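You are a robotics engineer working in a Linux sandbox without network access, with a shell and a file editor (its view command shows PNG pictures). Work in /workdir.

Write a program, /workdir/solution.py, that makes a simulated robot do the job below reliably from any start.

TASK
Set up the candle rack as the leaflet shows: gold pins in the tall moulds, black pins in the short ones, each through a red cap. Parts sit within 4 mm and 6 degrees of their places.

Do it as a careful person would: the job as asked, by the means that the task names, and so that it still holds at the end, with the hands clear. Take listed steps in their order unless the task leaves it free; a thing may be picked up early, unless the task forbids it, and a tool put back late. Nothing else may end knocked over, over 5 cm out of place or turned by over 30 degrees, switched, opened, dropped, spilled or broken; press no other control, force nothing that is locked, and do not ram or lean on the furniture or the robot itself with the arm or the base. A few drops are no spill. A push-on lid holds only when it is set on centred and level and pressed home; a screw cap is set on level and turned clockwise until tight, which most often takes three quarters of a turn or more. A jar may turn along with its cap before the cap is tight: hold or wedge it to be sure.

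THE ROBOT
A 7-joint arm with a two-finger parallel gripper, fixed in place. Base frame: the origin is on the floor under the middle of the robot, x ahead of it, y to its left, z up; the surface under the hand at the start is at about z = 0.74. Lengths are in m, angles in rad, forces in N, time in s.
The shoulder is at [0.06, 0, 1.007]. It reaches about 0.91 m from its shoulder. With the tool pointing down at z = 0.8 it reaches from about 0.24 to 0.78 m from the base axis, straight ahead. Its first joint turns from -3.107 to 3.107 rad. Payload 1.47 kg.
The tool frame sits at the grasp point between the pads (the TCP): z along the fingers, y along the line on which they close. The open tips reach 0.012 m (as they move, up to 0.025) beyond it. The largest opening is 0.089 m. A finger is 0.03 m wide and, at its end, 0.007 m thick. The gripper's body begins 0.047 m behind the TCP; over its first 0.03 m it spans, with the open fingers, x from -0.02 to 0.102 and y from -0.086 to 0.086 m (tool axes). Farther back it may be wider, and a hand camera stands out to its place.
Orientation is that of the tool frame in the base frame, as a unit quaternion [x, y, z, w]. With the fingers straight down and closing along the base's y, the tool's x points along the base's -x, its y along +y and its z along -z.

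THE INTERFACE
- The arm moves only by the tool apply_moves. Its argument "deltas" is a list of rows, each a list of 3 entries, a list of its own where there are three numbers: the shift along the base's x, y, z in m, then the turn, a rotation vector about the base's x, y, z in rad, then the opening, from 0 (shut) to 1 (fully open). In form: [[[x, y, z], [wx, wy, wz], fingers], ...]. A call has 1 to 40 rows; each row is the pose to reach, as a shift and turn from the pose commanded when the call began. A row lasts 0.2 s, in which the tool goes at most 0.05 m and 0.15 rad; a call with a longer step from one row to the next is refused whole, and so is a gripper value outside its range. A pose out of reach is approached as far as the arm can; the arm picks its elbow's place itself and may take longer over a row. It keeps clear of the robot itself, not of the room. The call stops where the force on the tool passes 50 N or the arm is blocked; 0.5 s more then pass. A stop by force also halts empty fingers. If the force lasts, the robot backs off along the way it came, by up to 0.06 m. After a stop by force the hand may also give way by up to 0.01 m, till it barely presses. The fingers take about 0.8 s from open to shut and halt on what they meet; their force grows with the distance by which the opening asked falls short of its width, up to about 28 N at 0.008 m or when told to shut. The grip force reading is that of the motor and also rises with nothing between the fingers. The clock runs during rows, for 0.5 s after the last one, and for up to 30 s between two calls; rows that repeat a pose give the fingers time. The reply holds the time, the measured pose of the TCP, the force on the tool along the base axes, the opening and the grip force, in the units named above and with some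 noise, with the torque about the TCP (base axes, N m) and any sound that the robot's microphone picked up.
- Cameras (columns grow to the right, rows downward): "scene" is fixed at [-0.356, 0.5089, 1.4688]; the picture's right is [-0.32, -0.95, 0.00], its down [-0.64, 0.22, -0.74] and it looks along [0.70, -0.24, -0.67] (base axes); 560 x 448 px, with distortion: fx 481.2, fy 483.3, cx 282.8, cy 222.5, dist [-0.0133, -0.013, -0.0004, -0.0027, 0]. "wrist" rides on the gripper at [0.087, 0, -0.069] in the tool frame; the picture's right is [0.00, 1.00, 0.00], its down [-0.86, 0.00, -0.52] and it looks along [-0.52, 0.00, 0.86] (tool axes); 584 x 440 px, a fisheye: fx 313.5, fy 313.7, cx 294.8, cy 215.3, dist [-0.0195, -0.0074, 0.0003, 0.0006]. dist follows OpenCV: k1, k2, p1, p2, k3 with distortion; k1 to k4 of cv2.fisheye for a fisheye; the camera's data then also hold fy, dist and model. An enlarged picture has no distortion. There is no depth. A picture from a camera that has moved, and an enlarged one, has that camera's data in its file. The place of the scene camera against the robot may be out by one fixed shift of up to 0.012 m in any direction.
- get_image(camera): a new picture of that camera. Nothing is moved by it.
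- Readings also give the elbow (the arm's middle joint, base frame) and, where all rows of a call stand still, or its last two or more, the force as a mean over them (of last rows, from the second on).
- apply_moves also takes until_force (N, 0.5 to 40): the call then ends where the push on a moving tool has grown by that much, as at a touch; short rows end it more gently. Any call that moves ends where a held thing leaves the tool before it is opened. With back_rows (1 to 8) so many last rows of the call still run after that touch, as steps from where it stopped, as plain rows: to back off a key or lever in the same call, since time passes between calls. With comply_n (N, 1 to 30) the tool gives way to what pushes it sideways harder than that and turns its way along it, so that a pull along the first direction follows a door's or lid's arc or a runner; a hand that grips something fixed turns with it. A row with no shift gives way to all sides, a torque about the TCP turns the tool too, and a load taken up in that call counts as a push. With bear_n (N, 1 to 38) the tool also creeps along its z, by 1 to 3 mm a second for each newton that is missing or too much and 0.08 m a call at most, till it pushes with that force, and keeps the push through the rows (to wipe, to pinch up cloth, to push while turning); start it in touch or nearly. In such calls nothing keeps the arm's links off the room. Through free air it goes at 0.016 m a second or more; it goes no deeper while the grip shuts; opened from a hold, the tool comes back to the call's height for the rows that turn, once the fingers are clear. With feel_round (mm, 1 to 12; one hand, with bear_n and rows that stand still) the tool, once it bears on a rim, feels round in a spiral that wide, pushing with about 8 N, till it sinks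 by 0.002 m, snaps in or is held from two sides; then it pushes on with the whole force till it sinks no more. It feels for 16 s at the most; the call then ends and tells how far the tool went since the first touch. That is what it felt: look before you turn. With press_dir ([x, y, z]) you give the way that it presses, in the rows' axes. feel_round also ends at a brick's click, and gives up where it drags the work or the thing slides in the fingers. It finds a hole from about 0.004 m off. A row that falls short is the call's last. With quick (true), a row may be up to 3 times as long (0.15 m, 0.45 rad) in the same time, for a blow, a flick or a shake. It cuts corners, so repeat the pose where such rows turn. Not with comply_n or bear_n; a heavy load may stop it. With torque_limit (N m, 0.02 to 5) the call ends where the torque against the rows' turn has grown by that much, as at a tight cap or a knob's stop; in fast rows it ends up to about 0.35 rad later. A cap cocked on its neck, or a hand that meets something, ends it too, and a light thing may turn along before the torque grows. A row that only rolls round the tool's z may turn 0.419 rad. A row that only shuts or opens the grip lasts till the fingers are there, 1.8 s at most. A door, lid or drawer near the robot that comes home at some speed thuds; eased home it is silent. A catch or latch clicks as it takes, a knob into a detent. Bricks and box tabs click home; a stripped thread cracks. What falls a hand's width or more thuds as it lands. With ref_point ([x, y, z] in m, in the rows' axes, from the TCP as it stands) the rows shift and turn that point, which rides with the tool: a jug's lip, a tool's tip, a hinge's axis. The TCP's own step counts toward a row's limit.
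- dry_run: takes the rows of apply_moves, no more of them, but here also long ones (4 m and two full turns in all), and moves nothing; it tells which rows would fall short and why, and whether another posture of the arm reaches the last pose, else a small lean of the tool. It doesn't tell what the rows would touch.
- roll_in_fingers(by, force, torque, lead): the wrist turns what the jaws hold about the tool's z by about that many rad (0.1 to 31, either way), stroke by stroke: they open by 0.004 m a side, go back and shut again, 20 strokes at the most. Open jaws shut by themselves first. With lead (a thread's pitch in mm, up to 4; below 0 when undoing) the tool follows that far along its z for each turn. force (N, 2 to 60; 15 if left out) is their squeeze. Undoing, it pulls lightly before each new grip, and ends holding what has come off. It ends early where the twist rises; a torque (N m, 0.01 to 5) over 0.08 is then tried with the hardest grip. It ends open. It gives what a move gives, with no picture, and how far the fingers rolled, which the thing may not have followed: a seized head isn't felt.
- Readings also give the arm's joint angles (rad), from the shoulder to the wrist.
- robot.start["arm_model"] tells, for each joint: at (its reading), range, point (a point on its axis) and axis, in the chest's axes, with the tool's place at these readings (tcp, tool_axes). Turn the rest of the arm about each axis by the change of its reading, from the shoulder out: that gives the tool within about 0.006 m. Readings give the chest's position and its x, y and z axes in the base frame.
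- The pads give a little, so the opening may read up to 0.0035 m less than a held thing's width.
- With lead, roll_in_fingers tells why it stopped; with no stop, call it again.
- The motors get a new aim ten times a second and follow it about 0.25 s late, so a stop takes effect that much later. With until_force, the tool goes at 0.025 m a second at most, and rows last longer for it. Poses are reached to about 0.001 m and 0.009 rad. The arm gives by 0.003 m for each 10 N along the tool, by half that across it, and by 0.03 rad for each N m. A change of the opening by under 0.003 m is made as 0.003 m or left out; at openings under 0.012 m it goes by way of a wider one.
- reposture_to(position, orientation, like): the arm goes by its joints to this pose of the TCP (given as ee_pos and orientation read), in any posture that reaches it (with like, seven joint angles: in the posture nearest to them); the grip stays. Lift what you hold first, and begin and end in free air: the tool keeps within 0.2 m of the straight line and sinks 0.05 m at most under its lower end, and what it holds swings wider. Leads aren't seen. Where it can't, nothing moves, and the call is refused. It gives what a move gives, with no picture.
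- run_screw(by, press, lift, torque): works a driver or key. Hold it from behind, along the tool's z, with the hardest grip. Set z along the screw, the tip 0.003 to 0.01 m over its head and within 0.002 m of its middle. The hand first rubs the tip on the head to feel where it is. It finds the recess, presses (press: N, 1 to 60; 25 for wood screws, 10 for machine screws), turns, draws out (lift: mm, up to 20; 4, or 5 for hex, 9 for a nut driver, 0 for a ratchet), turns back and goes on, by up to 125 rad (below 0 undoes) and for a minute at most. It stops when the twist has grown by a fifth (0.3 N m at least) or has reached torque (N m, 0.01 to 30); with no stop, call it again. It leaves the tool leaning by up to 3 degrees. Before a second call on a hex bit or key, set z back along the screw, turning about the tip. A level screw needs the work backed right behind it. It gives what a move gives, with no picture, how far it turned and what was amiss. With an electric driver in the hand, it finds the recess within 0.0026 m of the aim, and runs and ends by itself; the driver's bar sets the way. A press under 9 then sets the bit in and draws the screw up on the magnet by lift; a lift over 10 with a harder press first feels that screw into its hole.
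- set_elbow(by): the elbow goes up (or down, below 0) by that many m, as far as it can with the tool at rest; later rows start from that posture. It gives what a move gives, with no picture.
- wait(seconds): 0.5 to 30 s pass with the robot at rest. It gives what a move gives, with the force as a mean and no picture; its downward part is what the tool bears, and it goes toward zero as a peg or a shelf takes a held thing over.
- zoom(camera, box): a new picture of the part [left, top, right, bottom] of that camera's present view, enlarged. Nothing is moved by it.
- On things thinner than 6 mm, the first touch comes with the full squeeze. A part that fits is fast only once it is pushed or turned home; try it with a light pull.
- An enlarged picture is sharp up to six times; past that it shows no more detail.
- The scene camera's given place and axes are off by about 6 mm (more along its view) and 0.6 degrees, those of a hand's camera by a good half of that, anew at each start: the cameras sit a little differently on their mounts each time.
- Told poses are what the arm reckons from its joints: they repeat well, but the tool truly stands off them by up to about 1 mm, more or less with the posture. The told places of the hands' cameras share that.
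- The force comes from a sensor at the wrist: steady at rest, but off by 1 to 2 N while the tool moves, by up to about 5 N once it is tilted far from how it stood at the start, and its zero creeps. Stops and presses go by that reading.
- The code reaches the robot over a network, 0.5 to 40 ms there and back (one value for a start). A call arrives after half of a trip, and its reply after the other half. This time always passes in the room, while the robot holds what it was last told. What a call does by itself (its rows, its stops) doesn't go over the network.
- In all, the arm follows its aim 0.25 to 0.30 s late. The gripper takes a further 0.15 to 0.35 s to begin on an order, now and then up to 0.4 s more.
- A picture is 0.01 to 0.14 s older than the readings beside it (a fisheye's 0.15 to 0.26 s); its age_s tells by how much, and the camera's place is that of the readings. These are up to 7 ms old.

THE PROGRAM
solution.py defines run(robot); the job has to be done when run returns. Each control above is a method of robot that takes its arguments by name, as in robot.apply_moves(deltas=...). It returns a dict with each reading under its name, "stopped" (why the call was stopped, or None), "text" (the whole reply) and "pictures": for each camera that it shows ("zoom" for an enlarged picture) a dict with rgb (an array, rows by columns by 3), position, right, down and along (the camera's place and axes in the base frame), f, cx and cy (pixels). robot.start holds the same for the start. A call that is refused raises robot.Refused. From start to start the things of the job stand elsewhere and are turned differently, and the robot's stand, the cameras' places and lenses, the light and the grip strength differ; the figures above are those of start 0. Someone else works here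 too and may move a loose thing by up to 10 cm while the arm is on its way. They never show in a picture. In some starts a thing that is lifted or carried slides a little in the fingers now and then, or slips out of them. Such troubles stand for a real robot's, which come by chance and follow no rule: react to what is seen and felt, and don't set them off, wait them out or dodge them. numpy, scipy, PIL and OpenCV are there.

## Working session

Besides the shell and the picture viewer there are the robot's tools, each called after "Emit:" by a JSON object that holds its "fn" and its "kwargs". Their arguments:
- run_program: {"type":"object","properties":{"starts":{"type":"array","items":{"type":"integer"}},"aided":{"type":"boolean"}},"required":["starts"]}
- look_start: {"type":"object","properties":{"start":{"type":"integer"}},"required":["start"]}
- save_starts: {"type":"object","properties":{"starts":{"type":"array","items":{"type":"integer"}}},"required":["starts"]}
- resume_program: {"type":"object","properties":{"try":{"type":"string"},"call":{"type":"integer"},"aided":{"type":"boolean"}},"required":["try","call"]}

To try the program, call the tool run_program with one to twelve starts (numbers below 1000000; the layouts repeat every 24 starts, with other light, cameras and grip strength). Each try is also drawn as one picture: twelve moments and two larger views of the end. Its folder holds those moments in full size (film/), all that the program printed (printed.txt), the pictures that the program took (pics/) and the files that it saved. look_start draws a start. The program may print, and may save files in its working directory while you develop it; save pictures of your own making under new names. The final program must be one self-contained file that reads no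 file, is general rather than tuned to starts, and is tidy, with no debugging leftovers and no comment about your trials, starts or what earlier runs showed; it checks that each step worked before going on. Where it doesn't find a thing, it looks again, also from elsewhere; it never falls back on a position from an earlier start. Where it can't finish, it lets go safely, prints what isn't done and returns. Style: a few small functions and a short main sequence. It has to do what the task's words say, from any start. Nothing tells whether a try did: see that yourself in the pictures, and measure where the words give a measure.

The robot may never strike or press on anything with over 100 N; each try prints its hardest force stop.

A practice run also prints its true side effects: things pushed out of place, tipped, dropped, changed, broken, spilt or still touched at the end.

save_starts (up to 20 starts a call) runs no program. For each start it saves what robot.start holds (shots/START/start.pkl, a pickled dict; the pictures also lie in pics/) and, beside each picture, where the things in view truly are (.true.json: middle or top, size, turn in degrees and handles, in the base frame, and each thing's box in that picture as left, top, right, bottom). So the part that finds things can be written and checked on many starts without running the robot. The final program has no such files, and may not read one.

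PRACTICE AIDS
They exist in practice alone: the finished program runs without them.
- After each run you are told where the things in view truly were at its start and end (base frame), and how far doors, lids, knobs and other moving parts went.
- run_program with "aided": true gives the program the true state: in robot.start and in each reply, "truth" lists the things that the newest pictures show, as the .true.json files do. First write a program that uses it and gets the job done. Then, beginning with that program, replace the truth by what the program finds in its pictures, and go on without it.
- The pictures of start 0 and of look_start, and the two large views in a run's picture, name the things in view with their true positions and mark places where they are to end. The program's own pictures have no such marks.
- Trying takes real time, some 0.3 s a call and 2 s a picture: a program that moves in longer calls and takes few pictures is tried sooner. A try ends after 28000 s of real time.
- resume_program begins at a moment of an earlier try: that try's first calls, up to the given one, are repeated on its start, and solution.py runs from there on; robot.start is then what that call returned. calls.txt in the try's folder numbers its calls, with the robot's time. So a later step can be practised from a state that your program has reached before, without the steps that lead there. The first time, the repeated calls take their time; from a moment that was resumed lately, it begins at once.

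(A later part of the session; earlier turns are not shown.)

```bash
cd /workdir; cat src/a_geometry.py src/b_vision.py
```

```text
"""Sets up the candle rack: plate, moulds, pins and caps, in the order of the leaflet.

Things are found and measured by fitting their edges in pictures of the wrist camera.
A pose is a 4 x 4 matrix; a thing's own frame has its origin in the middle of its underside.
"""
import contextlib
import itertools

import cv2
import numpy as np
from scipy.ndimage import maximum_filter
from scipy.spatial.transform import Rotation

MM = 0.001
DEG = np.pi / 180
UP = np.array([0.0, 0.0, 1.0])
UPRIGHT, LYING, UPSIDE_DOWN = range(3)


class Trouble(Exception):
    """A step did not work out."""


# ---------------------------------------------------------------- geometry

def pose(position=(0, 0, 0), turn=(0, 0, 0)):
    T = np.eye(4)
    T[:3, :3] = cv2.Rodrigues(np.array(turn, float))[0]
    T[:3, 3] = position
    return T


def shifted(T, by):
    return pose(by) @ T


def apply(T, points):
    return np.asarray(points) @ T[:3, :3].T + T[:3, 3]


def inverse(T):
    return np.linalg.inv(T)


def unit(v):
    return v / (np.linalg.norm(v, axis=-1, keepdims=True) + 1e-12)


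def wrap(angle):
    return (angle + np.pi) % (2 * np.pi) - np.pi


def turn_of(T):
    return cv2.Rodrigues(T[:3, :3])[0][:, 0]


def yaw_of(T):
    return np.arctan2(T[1, 0], T[0, 0])


def facing(T, yaw):
    """The pose, or the same half a turn round, whichever is nearer to that yaw."""
    return T if np.cos(yaw_of(T) - yaw) > 0 else T @ pose(turn=np.pi * UP)


def lean_of(T):
    return np.arccos(np.clip(T[2, 2], -1, 1))


def posture_of(T):
    """UPRIGHT, LYING or UPSIDE_DOWN."""
    return round(lean_of(T) / (90 * DEG))


def is_aslant(T):
    return abs(T[2, 2]) < np.cos(8 * DEG)


def apart(A, B):
    """Level distance between two poses."""
    return np.linalg.norm(A[:2, 3] - B[:2, 3])


def box(x0, x1, y0, y1, z0, z1):
    return [(x0 + x1) / 2, (y0 + y1) / 2, (z0 + z1) / 2,
            abs(x1 - x0) / 2, abs(y1 - y0) / 2, (z1 - z0) / 2, 0, 0]


def disc(radius, z0, z1, x=0, y=0, hole=False):
    return [x, y, (z0 + z1) / 2, radius, radius, (z1 - z0) / 2, 1, hole]


class Shape:
    """Upright boxes and discs, less holes (given in mm), and the level edges that they have."""

    def __init__(self, *parts):
        parts = np.array(parts, float)
        self.centres, self.halves = parts[:, :3] * MM, parts[:, 3:6] * MM
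        self.round, self.hole = parts[:, 6] > 0, parts[:, 7] > 0
        self.low = (self.centres - self.halves).min(0)
        self.high = (self.centres + self.halves).max(0)
        outlines = [self._outline(k, side) for k in range(len(parts)) for side in (1, -1)]
        self.points, self.normals, self.on_top = (np.concatenate(a) for a in zip(*outlines))

    def _outline(self, k, side):
        a, b, c = self.halves[k]
        if self.round[k]:
            angles = np.linspace(0, 2 * np.pi, int(12 + a / MM * 2), endpoint=False)
            normals = np.stack([np.cos(angles), np.sin(angles), 0 * angles], 1)
            points = a * normals
        else:
            xs, ys = (np.linspace(4 * MM - h, h - 4 * MM, int(2 + h / MM / 3)) for h in (a, b))
            rows = [(x, s * b, 0, 0, s, 0) for s in (1, -1) for x in xs]
            rows += [(s * a, y, 0, s, 0, 0) for s in (1, -1) for y in ys]
            points, normals = np.hsplit(np.array(rows), 2)
        return (points + self.centres[k] + side * c * UP, -normals if self.hole[k] else normals,
                np.full(len(points), side > 0))

    def distance(self, points):
        """Signed distance of points from the surface."""
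        q = np.abs(points[..., None, :] - self.centres)
        e = q - self.halves
        e[..., self.round, 0] = np.hypot(q[..., 0], q[..., 1])[..., self.round] - self.halves[self.round, 0]
        e[..., self.round, 1] = -1
        e[..., self.hole, 2] -= 2 * MM
        d = np.linalg.norm(np.maximum(e, 0), axis=-1) + np.minimum(e.max(-1), 0)
        return np.maximum(d[..., ~self.hole].min(-1), -d[..., self.hole].min(-1, initial=1))

    def skin(self, spacing=7 * MM):
        """Points spread over the surface."""
        clouds = []
        for centre, half, is_round in zip(*(a[~self.hole] for a in (self.centres, self.halves, self.round))):
            grid = np.array(list(itertools.product(*(np.linspace(-1, 1, int(2 + 2 * h / spacing)) for h in half))))
            grid = grid[np.abs(grid).max(1) == 1]
            if is_round:
                grid[:, :2] /= np.maximum(1, np.hypot(grid[:, :1], grid[:, 1:2]))
            clouds.append(centre + grid * half)
        return np.concatenate(clouds)


class Thing:
    def __init__(self, kind, T, shape=None):
        self.kind, self.T, self.shape = kind, T, shape or SHAPES[kind]
        self.family = kind.split()[-1]

    @property
    def middle(self):
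        return apply(self.T, (self.shape.low + self.shape.high) / 2)

    @property
    def top(self):
        return apply(self.T, self.shape.points)[:, 2].max()

    @property
    def bottom(self):
        return apply(self.T, self.shape.points)[:, 2].min()

    def turned_over(self):
        """The same, end for end."""
        return Thing(self.kind, self.T @ pose(self.shape.high[2] * UP, (0, np.pi, 0)))

    def distance(self, points, within=0.05):
        """Distance of points (base frame) from the thing; exact up to `within`."""
        local = apply(inverse(self.T), points)
        near = ((local > self.shape.low - within) & (local < self.shape.high + within)).all(-1)
        d = np.full(near.shape, float(within))
        d[near] = np.minimum(self.shape.distance(local[near]), within)
        return d

    def room(self, others):
        """Distance from the nearest of the others, up to 0.05 m; below 0 where they overlap."""
        skin = apply(self.T, self.shape.skin())
        return min((other.distance(skin).min() for other in others), default=0.05)

    def is_apart_from(self, others):
        """Whether it neither cuts into one of the others nor is one of them over again."""
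        gaps = [np.linalg.norm(self.middle - t.middle) for t in others if t.family == self.family]
        return self.room(others) > -5 * MM and min(gaps, default=1) > min(0.025, 0.9 * self.shape.high[2])


# ---------------------------------------------------------------- the kit and the hand

HOLES = [(x, y) for y in (37, -37) for x in (-74, 0, 74)]
COUNTS = {'plate': 1, 'tall mould': 3, 'short mould': 3, 'gold pin': 3, 'black pin': 3, 'cap': 6}
SHAPES = {
    'rack': Shape(box(-128, 128, -72, 72, 4, 24), box(106, 128, -72, 72, 24, 54), box(-128, -106, -72, 72, 24, 54),
                  disc(3, 54, 71, x=117), disc(3, 54, 71, x=-117)),
    'plate': Shape(box(-128, 128, -70, 70, 0, 9), *(disc(23, 0, 9, x, y, hole=True) for x, y in HOLES),
                   *(disc(4.6, 0, 9, x, hole=True) for x in (117, -117))),
    'tall mould': Shape(disc(22, 0, 110), disc(19, 4, 108.8, hole=True)),
    'short mould': Shape(disc(22, 0, 72), disc(19, 4, 70.8, hole=True)),
    'gold pin': Shape(disc(18, 0, 3), disc(2, 3, 130)),
    'black pin': Shape(disc(18, 0, 3), disc(2, 3, 92)),
    'cap': Shape(disc(26, 0, 13), disc(19, 9, 13, hole=True), disc(23, 0, 7, hole=True)),
    'trestle': Shape(box(-44, -30, -60, 60, -14, 0), box(30, 44, -60, 60, -14, 0), box(-59, 59, -6, 6, -14, 0)),
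    'leaflet': Shape(box(-212, 212, 0, 200, 0, 9), *(box(-225, 225, z / 2, 200, z, z + 9) for z in range(9, 300, 9))),
    'patch': Shape(disc(90, 0, 40)),
}


def resting(kind, place, heading, posture):
    """The pose of a part with its middle over that place, tipped toward the heading; between two postures it leans."""
    shape = SHAPES[kind]
    droop = np.arctan2(shape.high[0] - 2 * MM, shape.high[2]) if 'pin' in kind and posture == LYING else 0
    T = pose(place, heading * UP) @ pose(turn=(0, posture * 90 * DEG + droop, 0)) @ pose(-shape.high[2] / 2 * UP)
    return shifted(T, (place[2] - apply(T, shape.points)[:, 2].min()) * UP)


def fingertip(opening):
    """How far the fingertips reach beyond the TCP at that opening."""
    return np.interp(opening / MM, [0, 18, 36, 49, 58, 71, 89], [24, 24.7, 23.9, 22.4, 20.9, 18.2, 12]) * MM


def hand_shape(opening):
    """The gripper and its camera in the tool frame."""
    pad, tip = opening / 2 / MM, fingertip(opening) / MM
    finger = [(15, 7, 13, 0), (15, 13, 36, 13), (13, 21, 52, 36), (9, 34, 62, 46), (8, 48 - pad / 8, 95, 56)]
    return Shape(*(box(-x, x, s * pad, s * (pad + y), tip - back, tip - front)
                   for x, y, back, front in finger for s in (1, -1)),
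                 box(-23, 23, -50, 50, -85, -47), box(-40, 40, -52, 52, -230, -85),
                 box(-56, -30, -18, 18, -130, -78), box(71, 103, -12, 12, -88, -54), box(40, 80, -6, 6, -125, -80))


# ---------------------------------------------------------------- vision

class View:
    """A picture, its camera, and what of the robot stands in it. `mount` corrects the camera's told pose."""

    def __init__(self, picture, mount, hand=()):
        self.picture, self.mount, self.hand = picture, mount, list(hand)
        self.image = cv2.GaussianBlur(picture['rgb'].astype(np.float32), (0, 0), 0.8)
        axes = np.transpose([picture[k] for k in ('right', 'down', 'along')])
        self.told = pose(picture['position'], Rotation.from_matrix(axes).as_rotvec())

    @property
    def eye(self):
        return (self.told @ self.mount)[:3, 3]

    def project(self, points, mount=None):
        q = apply(inverse(self.told @ (self.mount if mount is None else mount)), points)
        if self.picture.get('model') == 'fisheye':
            r = np.hypot(q[..., 0], q[..., 1]) + 1e-9
            angle = np.minimum(np.arctan2(r, q[..., 2]), 1.5)
            scale = angle * np.polyval([*self.picture['dist'][::-1], 1], angle ** 2) / r
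        else:
            scale = 1 / np.maximum(q[..., 2], MM)
        f = self.picture['f']
        return q[..., :2] * scale[..., None] * [f, self.picture.get('fy', f)] + [self.picture['cx'], self.picture['cy']]

    def sample(self, pixels, image=None):
        pixels = pixels.astype(np.float32)
        return cv2.remap(self.image if image is None else image, pixels[..., 0], pixels[..., 1],
                         cv2.INTER_LINEAR, borderMode=cv2.BORDER_REPLICATE)

    def frames(self, points):
        pixels = self.project(points)
        return ((pixels > 4) & (pixels < np.array(self.image.shape[1::-1]) - 5)).all(-1)

    def sees(self, points, others=(), own=None, margin=MM):
        """Which points lie in the picture, hidden neither by the hand, nor by others, nor by their own thing."""
        seen, ways = self.frames(points), unit(self.eye - points)
        lengths = np.linalg.norm(points - self.eye, axis=1, keepdims=True) - 0.04
        steps = np.minimum(np.arange(2.5 * MM, lengths.max(initial=0.01), MM + margin), lengths)[..., None]
        for thing, gap in [(t, margin) for t in (*self.hand, *others)] + [(own, -0.1 * MM)] * bool(own):
            size = np.linalg.norm(thing.shape.high - thing.shape.low) / 2 + gap
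            near = seen & (np.linalg.norm(np.cross(thing.middle - points, ways), axis=1) < size)
            seen[near] = thing.distance(points[near, None] + ways[near, None] * steps[near], 2 * margin).min(1) > gap
        return seen

    def colour(self, points):
        return np.median(self.sample(self.project(points)[None])[0], axis=0)

    def directions(self, blur):
        """The direction of the picture's edges, as a doubled angle, spread over so many pixels."""
        down, right = np.gradient(self.image, axis=(0, 1))
        field = np.dstack([(right ** 2 - down ** 2).sum(-1), 2 * (right * down).sum(-1)])
        return cv2.GaussianBlur(field / (np.linalg.norm(field, axis=-1, keepdims=True) + 30), (0, 0), blur)

    def edges_near(self, points, tangents, reach):
        """The picture's edges within `reach` (m) of a model's: their pixels and normals, and which were found."""
        pixels = self.project(points)
        along = unit(self.project(points + 0.1 * MM * tangents) - pixels)
        across = along[:, ::-1] * [1, -1]
        span = max(2.0, reach * self.picture['f'] / np.linalg.norm(points.mean(0) - self.eye))
        steps = np.arange(-np.ceil(span) - 2, np.ceil(span) + 2.1, 0.5)
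        line = pixels[:, None] + steps[:, None] * across[:, None]
        profile = sum(self.sample(line + k * along[:, None]) for k in (-2, -1, 0, 1, 2)) / 5
        slope = np.linalg.norm(profile[:, 2:] - profile[:, :-2], axis=-1)
        before, middle, after, steps = slope[:, :-2], slope[:, 1:-1], slope[:, 2:], steps[2:-2]
        peaks = middle * (middle >= before) * (middle > after)
        best = np.arange(len(points)), (peaks * np.exp(-(steps / span) ** 2)).argmax(1)
        bend = np.minimum(before[best] - 2 * middle[best] + after[best], -1e-6)
        offset = steps[best[1]] + np.clip(0.25 * (before[best] - after[best]) / bend, -0.5, 0.5)
        return pixels + offset[:, None] * across, across, peaks[best] > 2.5


def visible_edges(thing, view, others, every=1):
    """Points and tangents, in the thing's frame, of those of its edges and flanks that the view shows."""
    shape = thing.shape
    eye = apply(inverse(thing.T), view.eye)
    ways = unit(eye - shape.points)
    keep = (shape.on_top == (ways[:, 2] > 0)) | ((shape.normals * ways).sum(1) > 0.05)
    points, tangents = shape.points[keep], np.cross(UP, shape.normals[keep])
    for k in np.flatnonzero(shape.round & ~shape.hole & (shape.halves[:, 2] > 0.02)):
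        (radius, _, half), level = shape.halves[k], (eye - shape.centres[k]) * [1, 1, 0]
        angle = np.arccos(min(1, radius / np.linalg.norm(level)))
        flanks = [shape.centres[k] + radius * apply(pose(turn=side * angle * UP), unit(level)) + z * UP
                  for side in (1, -1) for z in np.arange(2 * MM - half, half - 4 * MM, 4 * MM)]
        points, tangents = np.vstack([points, flanks]), np.vstack([tangents, [UP] * len(flanks)])
    seen = view.sees(apply(thing.T, points[::every]), others, thing)
    return points[::every][seen], tangents[::every][seen]


def solve(residuals, count, scale):
    """Robust least squares; the unknowns are in units of their prior spread."""
    x = np.zeros(count)
    r0 = residuals(x)
    J = np.stack([(residuals(0.01 * e) - r0) / 0.01 for e in np.eye(count)], 1)
    for _ in range(12):
        weight = 0.1 / scale ** 2 / (1 + ((r0 + J @ x) / scale) ** 2) ** 2
        x = -np.linalg.solve(J.T * weight @ J + np.eye(count), J.T * weight @ r0)
    return x


def fit(thing, views, spread, others=(), reaches=(3, 1.5, 0.7, 0.4), mount_spread=(0,) * 6):
    """Moves a thing (by about `spread`: mm and degrees in its own frame) till its edges lie on those in the views.

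    With a mount_spread the camera's mount is fitted too. Returns which of its edge points match.
    """
    spreads = np.array([*spread, *mount_spread]) * np.tile([MM] * 3 + [DEG] * 3, 2)
    free = np.flatnonzero(spreads)
    models = [(view, *visible_edges(thing, view, others)) for view in views]
    models = [model for model in models if len(model[1]) > 8]
    if not models:
        return np.array([False])
    mount, top = views[0].mount, thing.shape.high[2] * UP

    def changes(x):
        d = np.zeros(12)
        d[free] = x * spreads[free]
        return thing.T @ pose(top + d[:3], d[3:6]) @ pose(-top), mount @ pose(d[6:9], d[9:])

    def residuals(x):
        T, M = changes(x)
        return np.concatenate([np.where(found, ((view.project(apply(T, points), M) - pixels) * across).sum(1), 1e3)
                               for (view, points, _), (pixels, across, found) in zip(models, matches)])

    for reach in reaches:
        matches = [view.edges_near(apply(thing.T, points), tangents @ thing.T[:3, :3].T, reach * MM)
                   for view, points, tangents in models]
        pixel = np.mean([np.linalg.norm(thing.T[:3, 3] - view.eye) / view.picture['f'] for view, _, _ in models])
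        scale = max(0.7, 0.5 * reach * MM / pixel)
        thing.T, mount[:] = changes(solve(residuals, len(free), scale))
    return np.abs(residuals(np.zeros(len(free)))) < max(0.8, 0.35 * MM / pixel)


def likeliest(things, views, spread, others=(), **options):
    """Fits each of the things and returns the one that explains the views best, after the share of it that matches."""
    matches, thing = max(((fit(thing, views, spread, others, **options), thing) for thing in things),
                         key=lambda pair: (pair[0] - 0.4).sum())
    return matches.sum() / (len(matches) + 10), thing


def seek(kind, views, poses, axes, reach, others=()):
    """Tries a kind at these poses, each shifted by up to `reach` along two axes. Returns the most promising things."""
    steps = np.linspace(-reach, reach, 25)
    shifts = np.array(list(itertools.product(steps, steps))) @ axes
    scores = np.zeros((len(poses), len(shifts)))
    for view in views:
        field = view.directions(reach / 20 * view.picture['f'] / np.linalg.norm(poses[0][:3, 3] - view.eye))
        for score, T in zip(scores, poses):
            points, tangents = visible_edges(Thing(kind, T), view, (), every=1 + len(poses) // 200)
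            if len(points) > 8:
                points, tangents = apply(T, points), tangents @ T[:3, :3].T
                x, y = unit(view.project(points + 0.1 * MM * tangents) - view.project(points)).T
                seen = view.sample(view.project(points + shifts[:, None]), field)
                score += (seen[..., 0] * (y * y - x * x) - seen[..., 1] * 2 * x * y).sum(1) / len(points) ** 0.5
    peaks = scores * (scores == maximum_filter(scores.reshape(-1, 25, 25), (1, 3, 3)).reshape(scores.shape))
    best = zip(*np.unravel_index(np.argsort(-peaks, axis=None)[:60], peaks.shape))
    things = [Thing(kind, shifted(poses[k], shifts[n])) for k, n in best]
    return [t for t in things if t.is_apart_from(others)][:8]


# For each kind: the mix of red, green and blue in which it outshines the mat, the heights of its plainest
# edges above the table (mm), the height at which it rests (mm), and a test of the colour just inside these edges.
LOOKS = {
    'plate': ((1, -0.5, -0.5), (23,), 14, lambda r, g, b: r > 1.15 * g),
    'rack': ((1, 0, 0), (24, 54), 0, lambda r, g, b: r > 1.2 * b),
    'leaflet': ((0.3, 0, 0.7), (0,), 0, lambda r, g, b: min(r, b) > 0.75 * g > 60),
    'tall mould': ((1, 0, 0), (110,), 0, lambda r, g, b: r < 1.4 * g and b > 0.7 * g),
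    'short mould': ((1, 0, 0), (72,), 0, lambda r, g, b: r < 1.4 * g and b > 0.7 * g),
    'gold pin': ((1, 0, -0.5), (3,), 0, lambda r, g, b: b < 0.6 * g and r < 1.8 * g),
    'black pin': ((1.5, -2, 0), (3,), 0, lambda r, g, b: 0.75 * g < r < 1.35 * g and 0.75 * g < b < 110),
    'cap': ((1, -0.5, -0.5), (13,), 0, lambda r, g, b: r > 1.7 * g),
}


def level_grid(centre, z, span, step):
    axis = np.arange(-span, span, step)
    return np.stack(np.meshgrid(centre[0] + axis, centre[1] + axis, [z]), -1)[:, :, 0]


def spot(kind, views, table, centre, span, step, yaws=(0.0,), count=1):
    """Slides a kind's outline over the views, as seen from above. Returns the best (score, thing) pairs."""
    tint, heights, rest, _ = LOOKS[kind]
    shape, contrast = SHAPES[kind], 30 if kind == 'leaflet' else 8
    grid = level_grid(centre, table, span, step)
    fields, outlines = [], []
    for height in heights:
        plane, field, cover = grid + height * MM * UP, 0, 0
        for view in views:
            framed = view.frames(plane)[..., None]
            tinted = cv2.GaussianBlur(view.picture['rgb'] @ np.float32(tint), (0, 0), step / (3 * MM))
            flat = cv2.GaussianBlur(view.sample(view.project(plane), tinted), (0, 0), 0.6)
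            slope = np.stack(np.gradient(flat)[::-1], -1) * framed
            field, cover = field + slope / np.sqrt((slope ** 2).sum(-1, keepdims=True) + contrast ** 2), cover + framed
        fields.append(np.float32(field / np.maximum(1, cover)))
        level = (np.abs(shape.points[:, 2] - (height - rest) * MM) < 1.5 * MM) & (shape.on_top == (height > 0))
        level &= shape.distance(shape.points + MM * (2 * UP - shape.normals)) > 0 if height else shape.points[:, 1] == 0
        outlines.append((shape.points[level], shape.normals[level]))
    radius = int(np.hypot(*shape.high[:2]) / step) + 2
    scores = np.zeros((len(yaws), *grid.shape[:2]), np.float32)
    for score, yaw in zip(scores, yaws):
        turn = pose(turn=yaw * UP)
        for field, (points, normals) in zip(fields, outlines):
            kernel = np.zeros((2 * radius + 1, 2 * radius + 1, 2), np.float32)
            columns, rows = (np.rint(apply(turn, points)[:, :2] / step).astype(int) + radius).T
            np.add.at(kernel, (rows, columns), -apply(turn, normals)[:, :2] / sum(len(p) for p, _ in outlines))
            for k in (0, 1):
                score += cv2.filter2D(field[..., k], -1, kernel[..., k], borderType=cv2.BORDER_CONSTANT)
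    best, found = scores.max(0), []
    for _ in range(count):
        at = np.unravel_index(best.argmax(), best.shape)
        yaw = yaws[scores[:, at[0], at[1]].argmax()]
        found.append((best[at], Thing(kind, pose(grid[at] + rest * MM * UP, yaw * UP))))
        cv2.circle(best, (int(at[1]), int(at[0])), int(0.02 / step), -1, -1)
    return found


def spot_parts(views, table, known, least=0.6):
    """The moulds, pins and caps that stand on the table in these views, apart from the known things."""
    candidates = [(score, part, view) for kind in COUNTS if kind != 'plate' for view in views
                  for score, part in spot(kind, [view], table, view.eye, 0.39, 1.5 * MM, count=COUNTS[kind] + 3)
                  if score > least]
    parts = []
    for score, part, view in sorted(candidates, key=lambda c: -c[0]):
        colour_fits, shape = LOOKS[part.kind][3], part.shape
        rim = shape.on_top & (np.hypot(*shape.points.T[:2]) > shape.high[0] - 0.1 * MM)
        inset = 1.5 * MM if part.family == 'mould' else 3.5 * MM
        face = apply(part.T, shape.points[rim] - inset * shape.normals[rim])
        if (all(apart(part.T, other.T) > 0.03 for other in parts) and colour_fits(*view.colour(face))
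                and view.sees(face, known + parts).mean() > 0.6
                and all(other.distance(face).min() > 0 for other in known)):
            fit(part, [view], (2, 2, 0, 0, 0, 0), known + parts, reaches=(1.5, 1))
            parts.append(part)
    return parts


def is_red(part, views):
    colours = [view.colour(apply(part.T, part.shape.skin())) for view in views]
    return LOOKS['cap'][3](*np.median(colours, axis=0))


def tealness(image):
    return (image[..., 1:].min(-1) - image[..., 0]) / (image.sum(-1) + 20)


def right_way_round(mould, views, others):
    """The lying mould, or the same end for end: its closed end mirrors what it lies on, its open end is grey."""
    ring, vote = Shape(disc(10, 0, 0)).points, 0
    for view, end in itertools.product(views, (1, -1)):
        face = apply(mould.T, ring + (end > 0) * mould.shape.high[2] * UP)
        facing_view = end * unit(view.eye - face.mean(0)) @ mould.T[:3, 2]
        if facing_view > 0.16 and view.sees(face, others).all():
            vote += end * facing_view * (abs(tealness(view.colour(face)) + 0.008) - 0.04)
    return mould.turned_over() if vote > 0 else mould


def off_mat(view):
    """Which pixels do not show the teal mat."""
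    teal, light = tealness(view.image), view.image.sum(-1)
    usual = cv2.medianBlur(np.uint8(light / 3), 15) * 3.0
    return np.uint8((teal < 0.45 * np.median(teal[teal > 0.04])) | (light < 0.7 * usual))


def mat_outline(views, grid):
    """The polygon round all points of the grid that show as mat."""
    shown = sum(view.frames(grid) & (view.sample(view.project(grid), off_mat(view)) == 0) for view in views)
    wide = cv2.morphologyEx(np.uint8(shown > 0), cv2.MORPH_OPEN, np.ones((9, 9)))
    return cv2.convexHull(np.float32(grid[wide > 0][:, :2]))


def depth_in(outline, points):
    return np.array([cv2.pointPolygonTest(outline, (x, y), True) for x, y in points[:, :2]])


def strays(views, grid, outline, known):
    """The places where something that is not known hides the mat, the largest first."""
    hides, shows = np.zeros((2, *grid.shape[:2]), int)
    inside = depth_in(outline, grid.reshape(-1, 3)).reshape(hides.shape) > 0.015
    for view in views:
        framed = inside & view.frames(grid) & (np.linalg.norm(grid - view.eye, axis=-1) < 0.6)
        off = framed & (view.sample(view.project(grid), off_mat(view)) > 0)
        unknown = off.copy()
        unknown[off] = view.sees(grid[off], known, margin=0.01)
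        unknown = cv2.dilate(np.uint8(unknown), np.ones((5, 5))) > 0
        hides, shows = hides + unknown, shows + (framed & ~off & ~unknown)
    count, labels = cv2.connectedComponents(np.uint8((hides > 1) & (hides > shows)))
    blobs = sorted((grid[labels == k] for k in range(1, count)), key=len, reverse=True)
    return [blob.mean(0) for blob in blobs if len(blob) > 30]
```

```bash
cd /workdir; cat src/c_arm.py src/d_bench.py; cat dev/t33.py; cat dev/t34.py
```

```text
# ---------------------------------------------------------------- the arm

SHOULDER = np.array([0.06, 0.0, 1.007])
FULL_OPENING = 0.0888
FINGERS_DOWN = np.diag([1.0, -1.0, -1.0, 1.0])
MOST_TWIST, MOST_LEAN, MOST_BEND = 140 * DEG, 64 * DEG, 108 * DEG


def bearing(position):
    return np.arctan2(*(position - SHOULDER)[1::-1])


def radius_of(position):
    return np.hypot(*(position - SHOULDER)[:2])


def around(angle, radius, z):
    return np.array([SHOULDER[0] + radius * np.cos(angle), SHOULDER[1] + radius * np.sin(angle), z])


def hand_pose(position, twist=0.0, lean=0.0):
    """With no twist the camera is on the side away from the robot; with a lean the fingers point to that side."""
    return pose(position, (bearing(position) + twist) * UP) @ pose(turn=(0, -lean, 0)) @ FINGERS_DOWN


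def twist_of(T):
    return wrap(yaw_of(T) - bearing(T[:3, 3]))


def wrist_of(T):
    """The wrist joint lies 0.247 m behind the TCP and 0.076 m off its axis, toward the shoulder."""
    behind = apply(T, (0, 0, -0.247))
    return behind + 0.076 * unit(np.cross(T[:3, 2], np.cross(SHOULDER - behind, T[:3, 2])))


def reachable(T):
    return np.linalg.norm(wrist_of(T) - SHOULDER) < 0.637


def comfortable(T):
    """Whether the arm reaches the pose with its joints well inside their ranges and clear of itself."""
    lean, (wrist, *_, elbow) = lean_of(T @ FINGERS_DOWN), forearm(T)
    return (reachable(T) and abs(twist_of(T)) < MOST_TWIST and lean < MOST_LEAN
            and unit(wrist - elbow) @ T[:3, 2] > np.cos(MOST_BEND)
            and radius_of(apply(T, (0, 0, -0.247))) > 0.2 + 0.15 * np.sin(lean))


def forearm(T):
    """Points on the forearm's axis, with the elbow up."""
    wrist = wrist_of(T)
    elbow = (wrist + SHOULDER) / 2 + np.sqrt(max(0, 0.32 ** 2 - np.sum((wrist - SHOULDER) ** 2) / 4)) * UP
    return np.linspace(wrist, elbow, 8)


def within_reach(T):
    """The pose, moved toward the robot or away from it till the arm can reach it."""
    inward = unit((SHOULDER - T[:3, 3]) * [1, 1, 0])
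    while not reachable(T):
        T = shifted(T, 2 * MM * inward)
    return shifted(T, min(0, radius_of(apply(T, (0, 0, -0.247))) - 0.19) * inward)


def sweep(A, B, step=0.03):
    """Poses from A to B, round the shoulder, that start and end gently."""
    def polar(T):
        lean = turn_of(pose(turn=-yaw_of(T) * UP) @ T @ FINGERS_DOWN)
        return np.array([bearing(T[:3, 3]), radius_of(T[:3, 3]), T[2, 3], twist_of(T), *lean])

    a, b = polar(A), polar(B)
    d = b - a
    length = np.linalg.norm([d[0] * max(a[1], b[1]), d[1], d[2]])
    turn = max(abs(d[0] + d[3]), abs(d[3])) + np.linalg.norm(d[4:])
    count = int(np.ceil(np.pi / 2 * max(length / step, turn / 0.13)))
    way = [a + d * (1 - np.cos(np.pi * k / count)) / 2 for k in range(1, count + 1)]
    return [within_reach(pose(around(*c[:3]), (c[0] + c[3]) * UP) @ pose(turn=c[4:]) @ FINGERS_DOWN) for c in way]


def clearance(poses, skin, things):
    """The least distance of the things from the forearm and from a skin (tool frame) at these poses of the tool."""
    points, axis = np.concatenate([apply(T, skin) for T in poses]), np.concatenate([forearm(T) for T in poses])
    gaps = [min(t.distance(points, 0.03).min(), t.distance(axis, 0.085).min() - 0.055) for t in things]
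    return min(gaps, default=0.03)


class Arm:
    """The robot, and what it holds: `held` lies at `grip` in the tool frame."""

    def __init__(self, robot):
        self.robot, self.mount = robot, np.eye(4)
        self.held, self.grip, self.opening, self.cramped = None, None, FULL_OPENING, False
        self.note(robot.start)
        self.camera = inverse(self.T) @ View(robot.start['pictures']['wrist'], self.mount).told
        self.lens = robot.start['pictures']['wrist']

    def note(self, reply):
        self.T, self.width, self.joints = pose(reply['ee_pos']), reply['width'], reply['joint angles']
        self.T[:3, :3] = Rotation.from_quat(reply['orientation']).as_matrix()
        if self.held:
            self.held.T = self.T @ self.grip

    def call(self, control, **arguments):
        """Runs a move, unless it is refused. Returns whether the asked force stopped it; any other stop is trouble."""
        try:
            reply = getattr(self.robot, control)(**arguments)
        except self.robot.Refused:
            return False
        self.note(reply)
        stop = reply['stopped'] or ''
        self.cramped = 'blocked' in stop and 'robot' in stop
        if 'left the tool' in stop:
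            kind, self.held = self.held.kind if self.held else 'part', None
            raise Trouble(f'the {kind} slipped out of the fingers')
        if stop and 'as was asked' not in stop:
            raise Trouble(stop)
        return bool(stop)

    def is_at(self, T):
        return np.abs((self.T - T) * [1, 1, 1, 3]).max() < 0.03

    def follow(self, poses, **options):
        """Moves through the poses, as far as the arm can. Returns whether the asked force stopped the move."""
        for first in range(0, len(poses), 38):
            rows = [[(T[:3, 3] - self.T[:3, 3]).tolist(), turn_of(T @ inverse(self.T)).tolist(),
                     self.opening / FULL_OPENING] for T in poses[first:first + 38]]
            if self.call('apply_moves', deltas=rows + rows[-1:] * 2, **options):
                return True
            if not self.is_at(poses[first + len(rows) - 1]):
                break
        return False

    def unfold(self):
        """Goes to a place high over the table in the plain posture, elbow up."""
        if not self.cramped:
            self.rise(max(0.01, 1.05 - self.T[2, 3]))
        T = hand_pose(around(bearing(self.T[:3, 3]), 0.4, 1.1))
        for _ in range(2):
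            self.call('reposture_to', position=T[:3, 3].tolist(), like=[bearing(T[:3, 3]), -0.4, 0, 2.0, 0, 1.4, 0],
                      orientation=Rotation.from_matrix(T[:3, :3]).as_quat().tolist())
            if self.is_at(T):
                return
            self.follow(sweep(self.T, T))

    def open(self, opening):
        self.opening, self.held = min(opening, FULL_OPENING), None
        self.follow([self.T])

    def shut(self, opening=0.0):
        self.opening = max(opening, 0.0)
        self.follow([self.T] * 3)

    def skin(self):
        points = hand_shape(max(self.width, 0)).skin()
        return np.vstack([points, apply(self.grip, self.held.shape.skin())]) if self.held else points

    def route(self, goal, things, floor):
        """Poses up till hand and load are above `floor` and clear of the things, across, and down to the goal."""
        skin = self.skin()
        lowest = min((skin @ T[2, :3]).min() for T in (self.T, goal))
        for height in floor - lowest + np.arange(0, 0.35, 0.025):
            up, over = (shifted(T, max(0, height - T[2, 3]) * UP) for T in (self.T, goal))
            across = sweep(up, over)
            if clearance(across + [within_reach(over)], skin, things) > 0.015:
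                return sweep(self.T, up, 0.02) + across + sweep(over, goal, 0.025)
        raise Trouble('there is no free way for the hand')

    def travel(self, goal, things, floor):
        """Follows the route to the goal, and keeps the arm from winding itself up on the way."""
        for attempt in range(2):
            wound = abs(self.joints[2]) > 1.5 or abs(self.joints[4]) > 1.6 and lean_of(self.T @ FINGERS_DOWN) < 0.5
            if attempt or wound or self.cramped:
                self.unfold()
            self.follow(self.route(goal, things, floor))
            if self.is_at(within_reach(goal)):
                if abs(self.joints[2]) > 0.4:
                    self.call('set_elbow', by=0.2)
                return
        raise Trouble('the arm fell short of its aim')

    def bring(self, goal, point=(0, 0, 0), tolerance=0.4 * MM):
        """Goes to a goal nearby, level at the greater height, and corrects till that point of the tool is there."""
        rise = (goal[2, 3] - self.T[2, 3]) * UP
        corner = shifted(self.T, rise) if rise[2] > 0 else shifted(goal, -rise)
        self.follow(sweep(self.T, corner, 0.015) + sweep(corner, goal, 0.015))
        for _ in range(5):
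            error = apply(goal, point) - apply(self.T, point)
            if np.linalg.norm(error * [1, 1, 0.2]) < tolerance:
                break
            if not self.is_at(goal):
                raise Trouble('the arm fell short of its aim')
            self.follow([shifted(self.T, 0.8 * error)])

    def lower(self, depth, force):
        """Goes down by that depth, slowly at both ends. Returns whether a touch stopped it."""
        slow = np.arange(1, 10) * MM
        depths = np.linspace(0, depth, int(depth / MM) + 2)[1:] if depth < 0.03 else \
            [*slow, *np.linspace(0.01, depth - 0.01, 19), *(depth - slow[-2::-1]), depth]
        return self.follow([shifted(self.T, -d * UP) for d in depths], until_force=force)

    def rise(self, height):
        self.follow(sweep(self.T, shifted(self.T, height * UP), 0.015))

    def look(self, *things):
        """A view from the wrist: the whole picture, or an enlarged one of these things."""
        hand = [Thing('hand', self.T, hand_shape(max(self.width, 0)))]
        if not things:
            return View(self.robot.get_image(camera='wrist')['pictures']['wrist'], self.mount, hand)
        wide = View(self.lens, self.mount)
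        wide.told = self.T @ self.camera
        pixels = np.concatenate([wide.project(apply(thing.T, thing.shape.points)) for thing in things])
        size = np.array(wide.image.shape[1::-1])
        half = np.clip(np.ptp(pixels, axis=0).max() / 2 + 22, 48, 200)
        middle = np.clip((pixels.min(0) + pixels.max(0)) / 2, half, size - half)
        frame = [int(v) for v in (*(middle - half), *(middle + half))]
        return View(self.robot.zoom(camera='wrist', box=frame)['pictures']['zoom'], self.mount, hand)


# ---------------------------------------------------------------- what stands where

class Bench:
    """What is known of the table: `fixed` things, the `built` rack with all that is in it, and `loose` parts."""

    def __init__(self, arm):
        self.arm, self.table, self.mat = arm, 0.74, None
        self.fixed, self.built, self.loose = [], [], []
        self.sector = self.mat_sector(View(arm.robot.start['pictures']['scene'], np.eye(4)))
        self.centre = around(np.mean(self.sector), 0.45, 0)

    def others(self, *but):
        return [t for t in self.fixed + self.built + self.loose if t not in but]

    def missing(self):
        """The kinds of which not all parts are accounted for."""
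        return [kind for kind, count in COUNTS.items() if sum(t.kind == kind for t in self.others()) < count]

    def travel(self, goal):
        self.arm.travel(goal, self.others(), self.table + 0.15)

    def mat_sector(self, view):
        """The bearings between which the scene camera shows the mat."""
        angles = np.arange(-130, 131, 5) * DEG
        points = np.array([[around(a, r, self.table) for r in np.arange(0.3, 0.75, 0.02)] for a in angles])
        on_mat = angles[((tealness(view.sample(view.project(points))) > 0.04) & view.frames(points)).mean(1) > 0.2]
        return (on_mat.min(), on_mat.max()) if len(on_mat) > 8 else (-90 * DEG, 90 * DEG)

    def overview(self, attempt=0):
        """Views from a far and a near row along the mat; later attempts look from other places."""
        angles = np.linspace(self.sector[0] + 0.2, self.sector[1] - 0.2, 4 + attempt)
        if bearing(self.arm.T[:3, 3]) > angles.mean():
            angles = angles[::-1]
        views = []
        self.arm.shut()
        for radius, lean, row in [(0.54 - 0.04 * (attempt % 2), 25, angles), (0.34, 20 - 14 * attempt, angles[::-1])]:
            for angle in row:
                self.travel(hand_pose(around(angle, radius, self.table + 0.34), 0, lean * DEG))
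                views.append(self.arm.look())
        return views

    def circle(self, thing, stations=((120, 0), (0, 0), (-120, 0))):
        """Enlarged views of a thing, with the hand at each of these twists and leans (degrees)."""
        views, skin, focus = [], self.arm.skin(), apply(self.arm.camera, (0, 0, 0.31))
        for twist, lean in stations:
            T = within_reach(hand_pose(thing.middle, twist * DEG, lean * DEG) @ pose(-focus))
            while clearance([T], skin, self.others()) < 0.02:
                T = within_reach(shifted(T, 0.02 * UP))
            self.travel(T)
            views.append(self.arm.look(thing))
        return views

    def find(self, kind, views, yaws=np.arange(0, 180, 3) * DEG, raised=0.0):
        """The best match for a large thing anywhere on the table."""
        return spot(kind, views, self.table + raised, self.centre, 0.65, 4 * MM, yaws)[0][1]

    def calibrate(self):
        """Fits the wrist camera's mount and the table's height on the plate, seen from all sides."""
        for attempt in range(3):
            views = self.overview(attempt)
            plate = self.find('plate', views)
            both = self.circle(plate, [(0, 25), (60, 0), (120, 0), (0, 0), (-60, 0), (-120, 0)]) + views
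            self.arm.mount[:] = np.eye(4)
            fit(plate, both, (10, 10, 10, 0, 0, 3), reaches=(15, 12, 10, 8, 6, 4, 3, 1.5, 0.7, 0.4),
                mount_spread=(5, 5, 8, 1, 1, 1))
            if fit(plate, both, (1, 1, 1, 0, 0, 1), reaches=(0.7, 0.4), mount_spread=(1,) * 6).mean() > 0.6:
                self.table = plate.T[2, 3] - LOOKS['plate'][2] * MM
                self.fixed = [Thing('trestle', plate.T)]
                self.mat = mat_outline(views, level_grid(self.centre, self.table, 0.7, 4 * MM))
                return views
        raise Trouble('the plate was not found')

    def find_rack(self, views):
        """Finds the rack, with its y pointing away from the robot, and the leaflet behind it."""
        for attempt in range(1, 4):
            rack = self.find('rack', views)
            if fit(rack, views, (5, 5, 0, 0, 0, 2), reaches=(6, 3, 2, 1)).mean() > 0.4:
                away = bearing(rack.T[:3, 3]) - np.pi / 2
                self.built = [Thing('rack', facing(rack.T, away))]
                self.fixed.append(self.find('leaflet', views, away + np.arange(-70, 70, 1.5) * DEG))
                return
            views = self.overview(attempt)
        raise Trouble('the rack was not found')

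    def shift_rack(self, change):
        for thing in self.built:
            thing.T = change @ thing.T

    def follow_rack(self, views):
        """Finds the rack again, by its plate once that is on."""
        old = self.built[:2][-1]
        found = self.find(old.kind, views, raised=40 * MM * (old.kind == 'plate'))
        guesses = [Thing(old.kind, old.T), Thing(old.kind, facing(found.T, yaw_of(old.T)))]
        share, new = likeliest(guesses, views, (5, 5, 0, 0, 0, 2), self.built[2:], reaches=(6, 3, 2, 1))
        if share > 0.35:
            self.shift_rack(new.T @ inverse(old.T))

    def find_plate(self, views):
        """Finds the plate on its trestle, on the table, on the rack or aslant."""
        guesses = [self.find('plate', views, raised=z * MM) for z in (0, -14, 15, 30, 45)]
        share, plate = likeliest(guesses, views, (5, 5, 8, 6, 6, 3), self.built, reaches=(10, 8, 6, 4, 3, 2, 1, 1))
        if share > 0.45:
            self.loose.append(plate)

    def recognise(self, guesses, views, least):
        """Takes note of the guess that explains the views best, if it does so well. Returns whether it did."""
        others = self.others()
        guesses = [guess for guess in guesses if guess.is_apart_from(others)]
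        if not guesses:
            return False
        share, part = likeliest(guesses, views, (3, 3, 3, 3, 3, 0), others, reaches=(6, 4, 3, 1.5, 1, 0.7))
        if share < least or not part.is_apart_from(others) or part.kind == 'cap' and not is_red(part, views):
            return False
        lying_mould = part.family == 'mould' and posture_of(part.T) == LYING
        self.loose.append(right_way_round(part, views, others) if lying_mould else part)
        return True

    def identify(self, places, views, least):
        """Finds which of the missing parts rests near one of the places, and how: flat, or leaning on something."""
        headings, guesses = np.arange(0, 360, 10) * DEG, []
        flat = [(0, UPRIGHT), (0, UPSIDE_DOWN), *itertools.product(headings, [LYING])]
        leaning = list(itertools.product(headings, np.arange(10, 130, 10) / 90))
        for rests, enough in (flat, 0.55), (leaning, least):
            for kind, place in itertools.product(set(self.missing()) - {'plate'}, places):
                poses = [resting(kind, place, *rest) for rest in rests]
                guesses += seek(kind, views, poses, np.eye(3)[:2], 0.045, self.others())
            if self.recognise(guesses, views, enough):
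                return

    def find_fallen(self, views):
        """Looks closely at whatever else lies on the mat, while a part is missing."""
        grid, visited = level_grid(self.centre, self.table + 8 * MM, 0.7, 4 * MM), []
        while self.missing() and len(visited) < 10:
            places = [p for p in strays(views, grid, self.mat, self.others())
                      if radius_of(p) < 0.9 and all(np.linalg.norm(p - q) > 0.015 for q in visited)]
            if not places:
                break
            visited.append(places[0])
            self.arm.open(FULL_OPENING)
            place = places[0] - 8 * MM * UP
            self.identify([place], self.circle(Thing('patch', pose(place))), 0.38)

    def find_on_rack(self, plate):
        """Looks for a missing part in the holes, then on the plate and on top of the moulds."""
        self.arm.open(FULL_OPENING)
        views = self.circle(Thing('plate', shifted(plate.T, 0.05 * UP)))
        holes = [plate.T @ pose((x * MM, y * MM, 0)) for x, y in HOLES]
        sunken = [Thing(kind, shifted(T, -28 * MM * UP)) for kind in self.missing() for T in holes]
        if not self.recognise(sunken, views, 0.47):
            rims = [apply(t.T, (t.shape.high[2] - depth * MM) * UP)
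                    for t in self.built if t.family == 'mould' for depth in (3, 14)]
            self.identify([apply(T, 9 * MM * UP) for T in holes] + rims, views, 0.55)

    def survey(self, views=None):
        """Finds the rack and all loose parts anew. While one is missing: looks from other places, then on the rack."""
        for attempt in range(3):
            views = views or self.overview(attempt)
            self.loose = []
            self.follow_rack(views)
            if 'plate' in self.missing():
                self.find_plate(views)
            for part in spot_parts(views, self.table, self.others()):
                if part.kind in self.missing():
                    self.loose.append(part)
            self.find_fallen(views)
            if not self.missing():
                return
            views = None
        if len(self.built) > 1:
            self.find_on_rack(self.built[1])

    def notice(self, view):
        """Takes note of parts that stand where none was known."""
        for part in spot_parts([view], self.table, self.others(), least=0.75):
            if all(apart(part.T, t.T) > 0.02 for t in self.loose):
                self.loose.append(part)

    def free_spots(self, part):
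        """Places for the part on the mat, well in reach; the roomiest and nearest first."""
        angles, radii = np.arange(*self.sector, 2 * DEG), np.arange(0.38, 0.67, 0.02)
        spots = np.array([around(angle, radius, self.table) for angle in angles for radius in radii])
        room = np.min([t.distance(spots + 3 * MM * UP, 0.12) for t in self.others(part)], axis=0)
        worth = np.minimum(room, depth_in(self.mat, spots) - 0.04) - 0.05 * np.linalg.norm(spots - part.middle, axis=1)
        for _ in range(40):
            best = spots[worth.argmax()]
            worth[np.linalg.norm(spots - best, axis=1) < 0.05] = -1
            yield best
from rec import *
R=Run('031_start18'); SS=pickle.load(open('/workdir/runs/031_start18/states.pkl','rb')); S=SS[183]
b=Bench.__new__(Bench); b.table,b.sector,b.mat=S['table'],S['sector'],S['mat']
for g in('fixed','built','loose'): setattr(b,g,[Thing(k,T) for k,T in S[g]])
b.loose=[t for t in b.loose if not posture_of(t.T)]
print(b.missing())
views=[R.view(k) for k in (132,135,138)]; t0=time.time()
b.identify([np.array([.738,.056,b.table])],views,.38); p=b.loose[-1]; print(p.kind,r1(p.middle/MM),r1(p.T[:3,2],2),time.time()-t0)
t0=time.time(); h=plan(b,p); print(h is not None and (r1(h[3][:3,3]/MM),posture_of(h[3])),time.time()-t0)
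if h is None:
    try: print(plan_roll(b,p))
    except Trouble as e: print(e)
S=pickle.load(open('/workdir/runs/031_start21/states.pkl','rb'))[260]
b=Bench.__new__(Bench); b.table,b.sector,b.mat=S['table'],S['sector'],S['mat']
for g in('fixed','built','loose'): setattr(b,g,[Thing(k,T) for k,T in S[g]])
p=b.loose[S['part']];t0=time.time(); h=plan(b,p); print(h is not None and (r1(h[3][:3,3]/MM),posture_of(h[3])),time.time()-t0)
from rec import *
import re,collections
def model(h,c): return Shape(disc(22,c,h),disc(19,4,h-1.2,hole=True),disc(20,0,0)) if c else Shape(disc(22,0,h),disc(19,4,h-1.2,hole=True))
res=collections.defaultdict(list)
for d in sorted(glob.glob('/workdir/runs/032*/log.txt')):
    name=d.split('/')[3]; R=Run(name); held=None
    for l in open(d):
        m=re.match(r'\[(\d+)\]\s+fit L_eye_part (\w+ mould) q.* at (\[.*?\]) (rival|$)',l)
        if m: eye=m
        m=re.match(r'\[(\d+)\]\s+held',l)
        if m: held=int(m[1])
        m=re.match(r'\[(\d+)\]\s+fit measure_grip (\w+ mould)',l)
        if m and held:
            h=110 if m[2][0]=='t' else 72; n=int(m[1]); v=R.view(n); Tp,_=R.arm(held); Tn,_=R.arm(n); held=None
            ve=R.view(int(eye[1]))
            for c in (0,1.5,2.5,3.5,4.5):
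                t=Thing(m[2],pose(np.array(eval(eye[3]))*MM-h/2*MM*UP,yaw_of(Tp)*UP),model(h,c)); T0=t.T.copy()
                qe=fit(t,[ve],(3,3,.5,0,0,0)).mean(); de=(inverse(T0)@t.T)[:3,3]/MM
                g=inverse(Tp)@t.T; g[1,3]=0; t.T=Tn@g; T0=t.T.copy()
                q=fit(t,[v],(2,1,0,.5,1.5,0)).mean(); D=inverse(T0)@t.T
                res[m[2],c].append((qe,de[0],de[2],q,D[0,3]/MM,turn_of(D)[1]/DEG))
for k in sorted(res): a=np.array(res[k]); print(k,len(a),'median',r1(np.median(a,0),2),'mad',r1(np.median(abs(a-np.median(a,0)),0),2))
```

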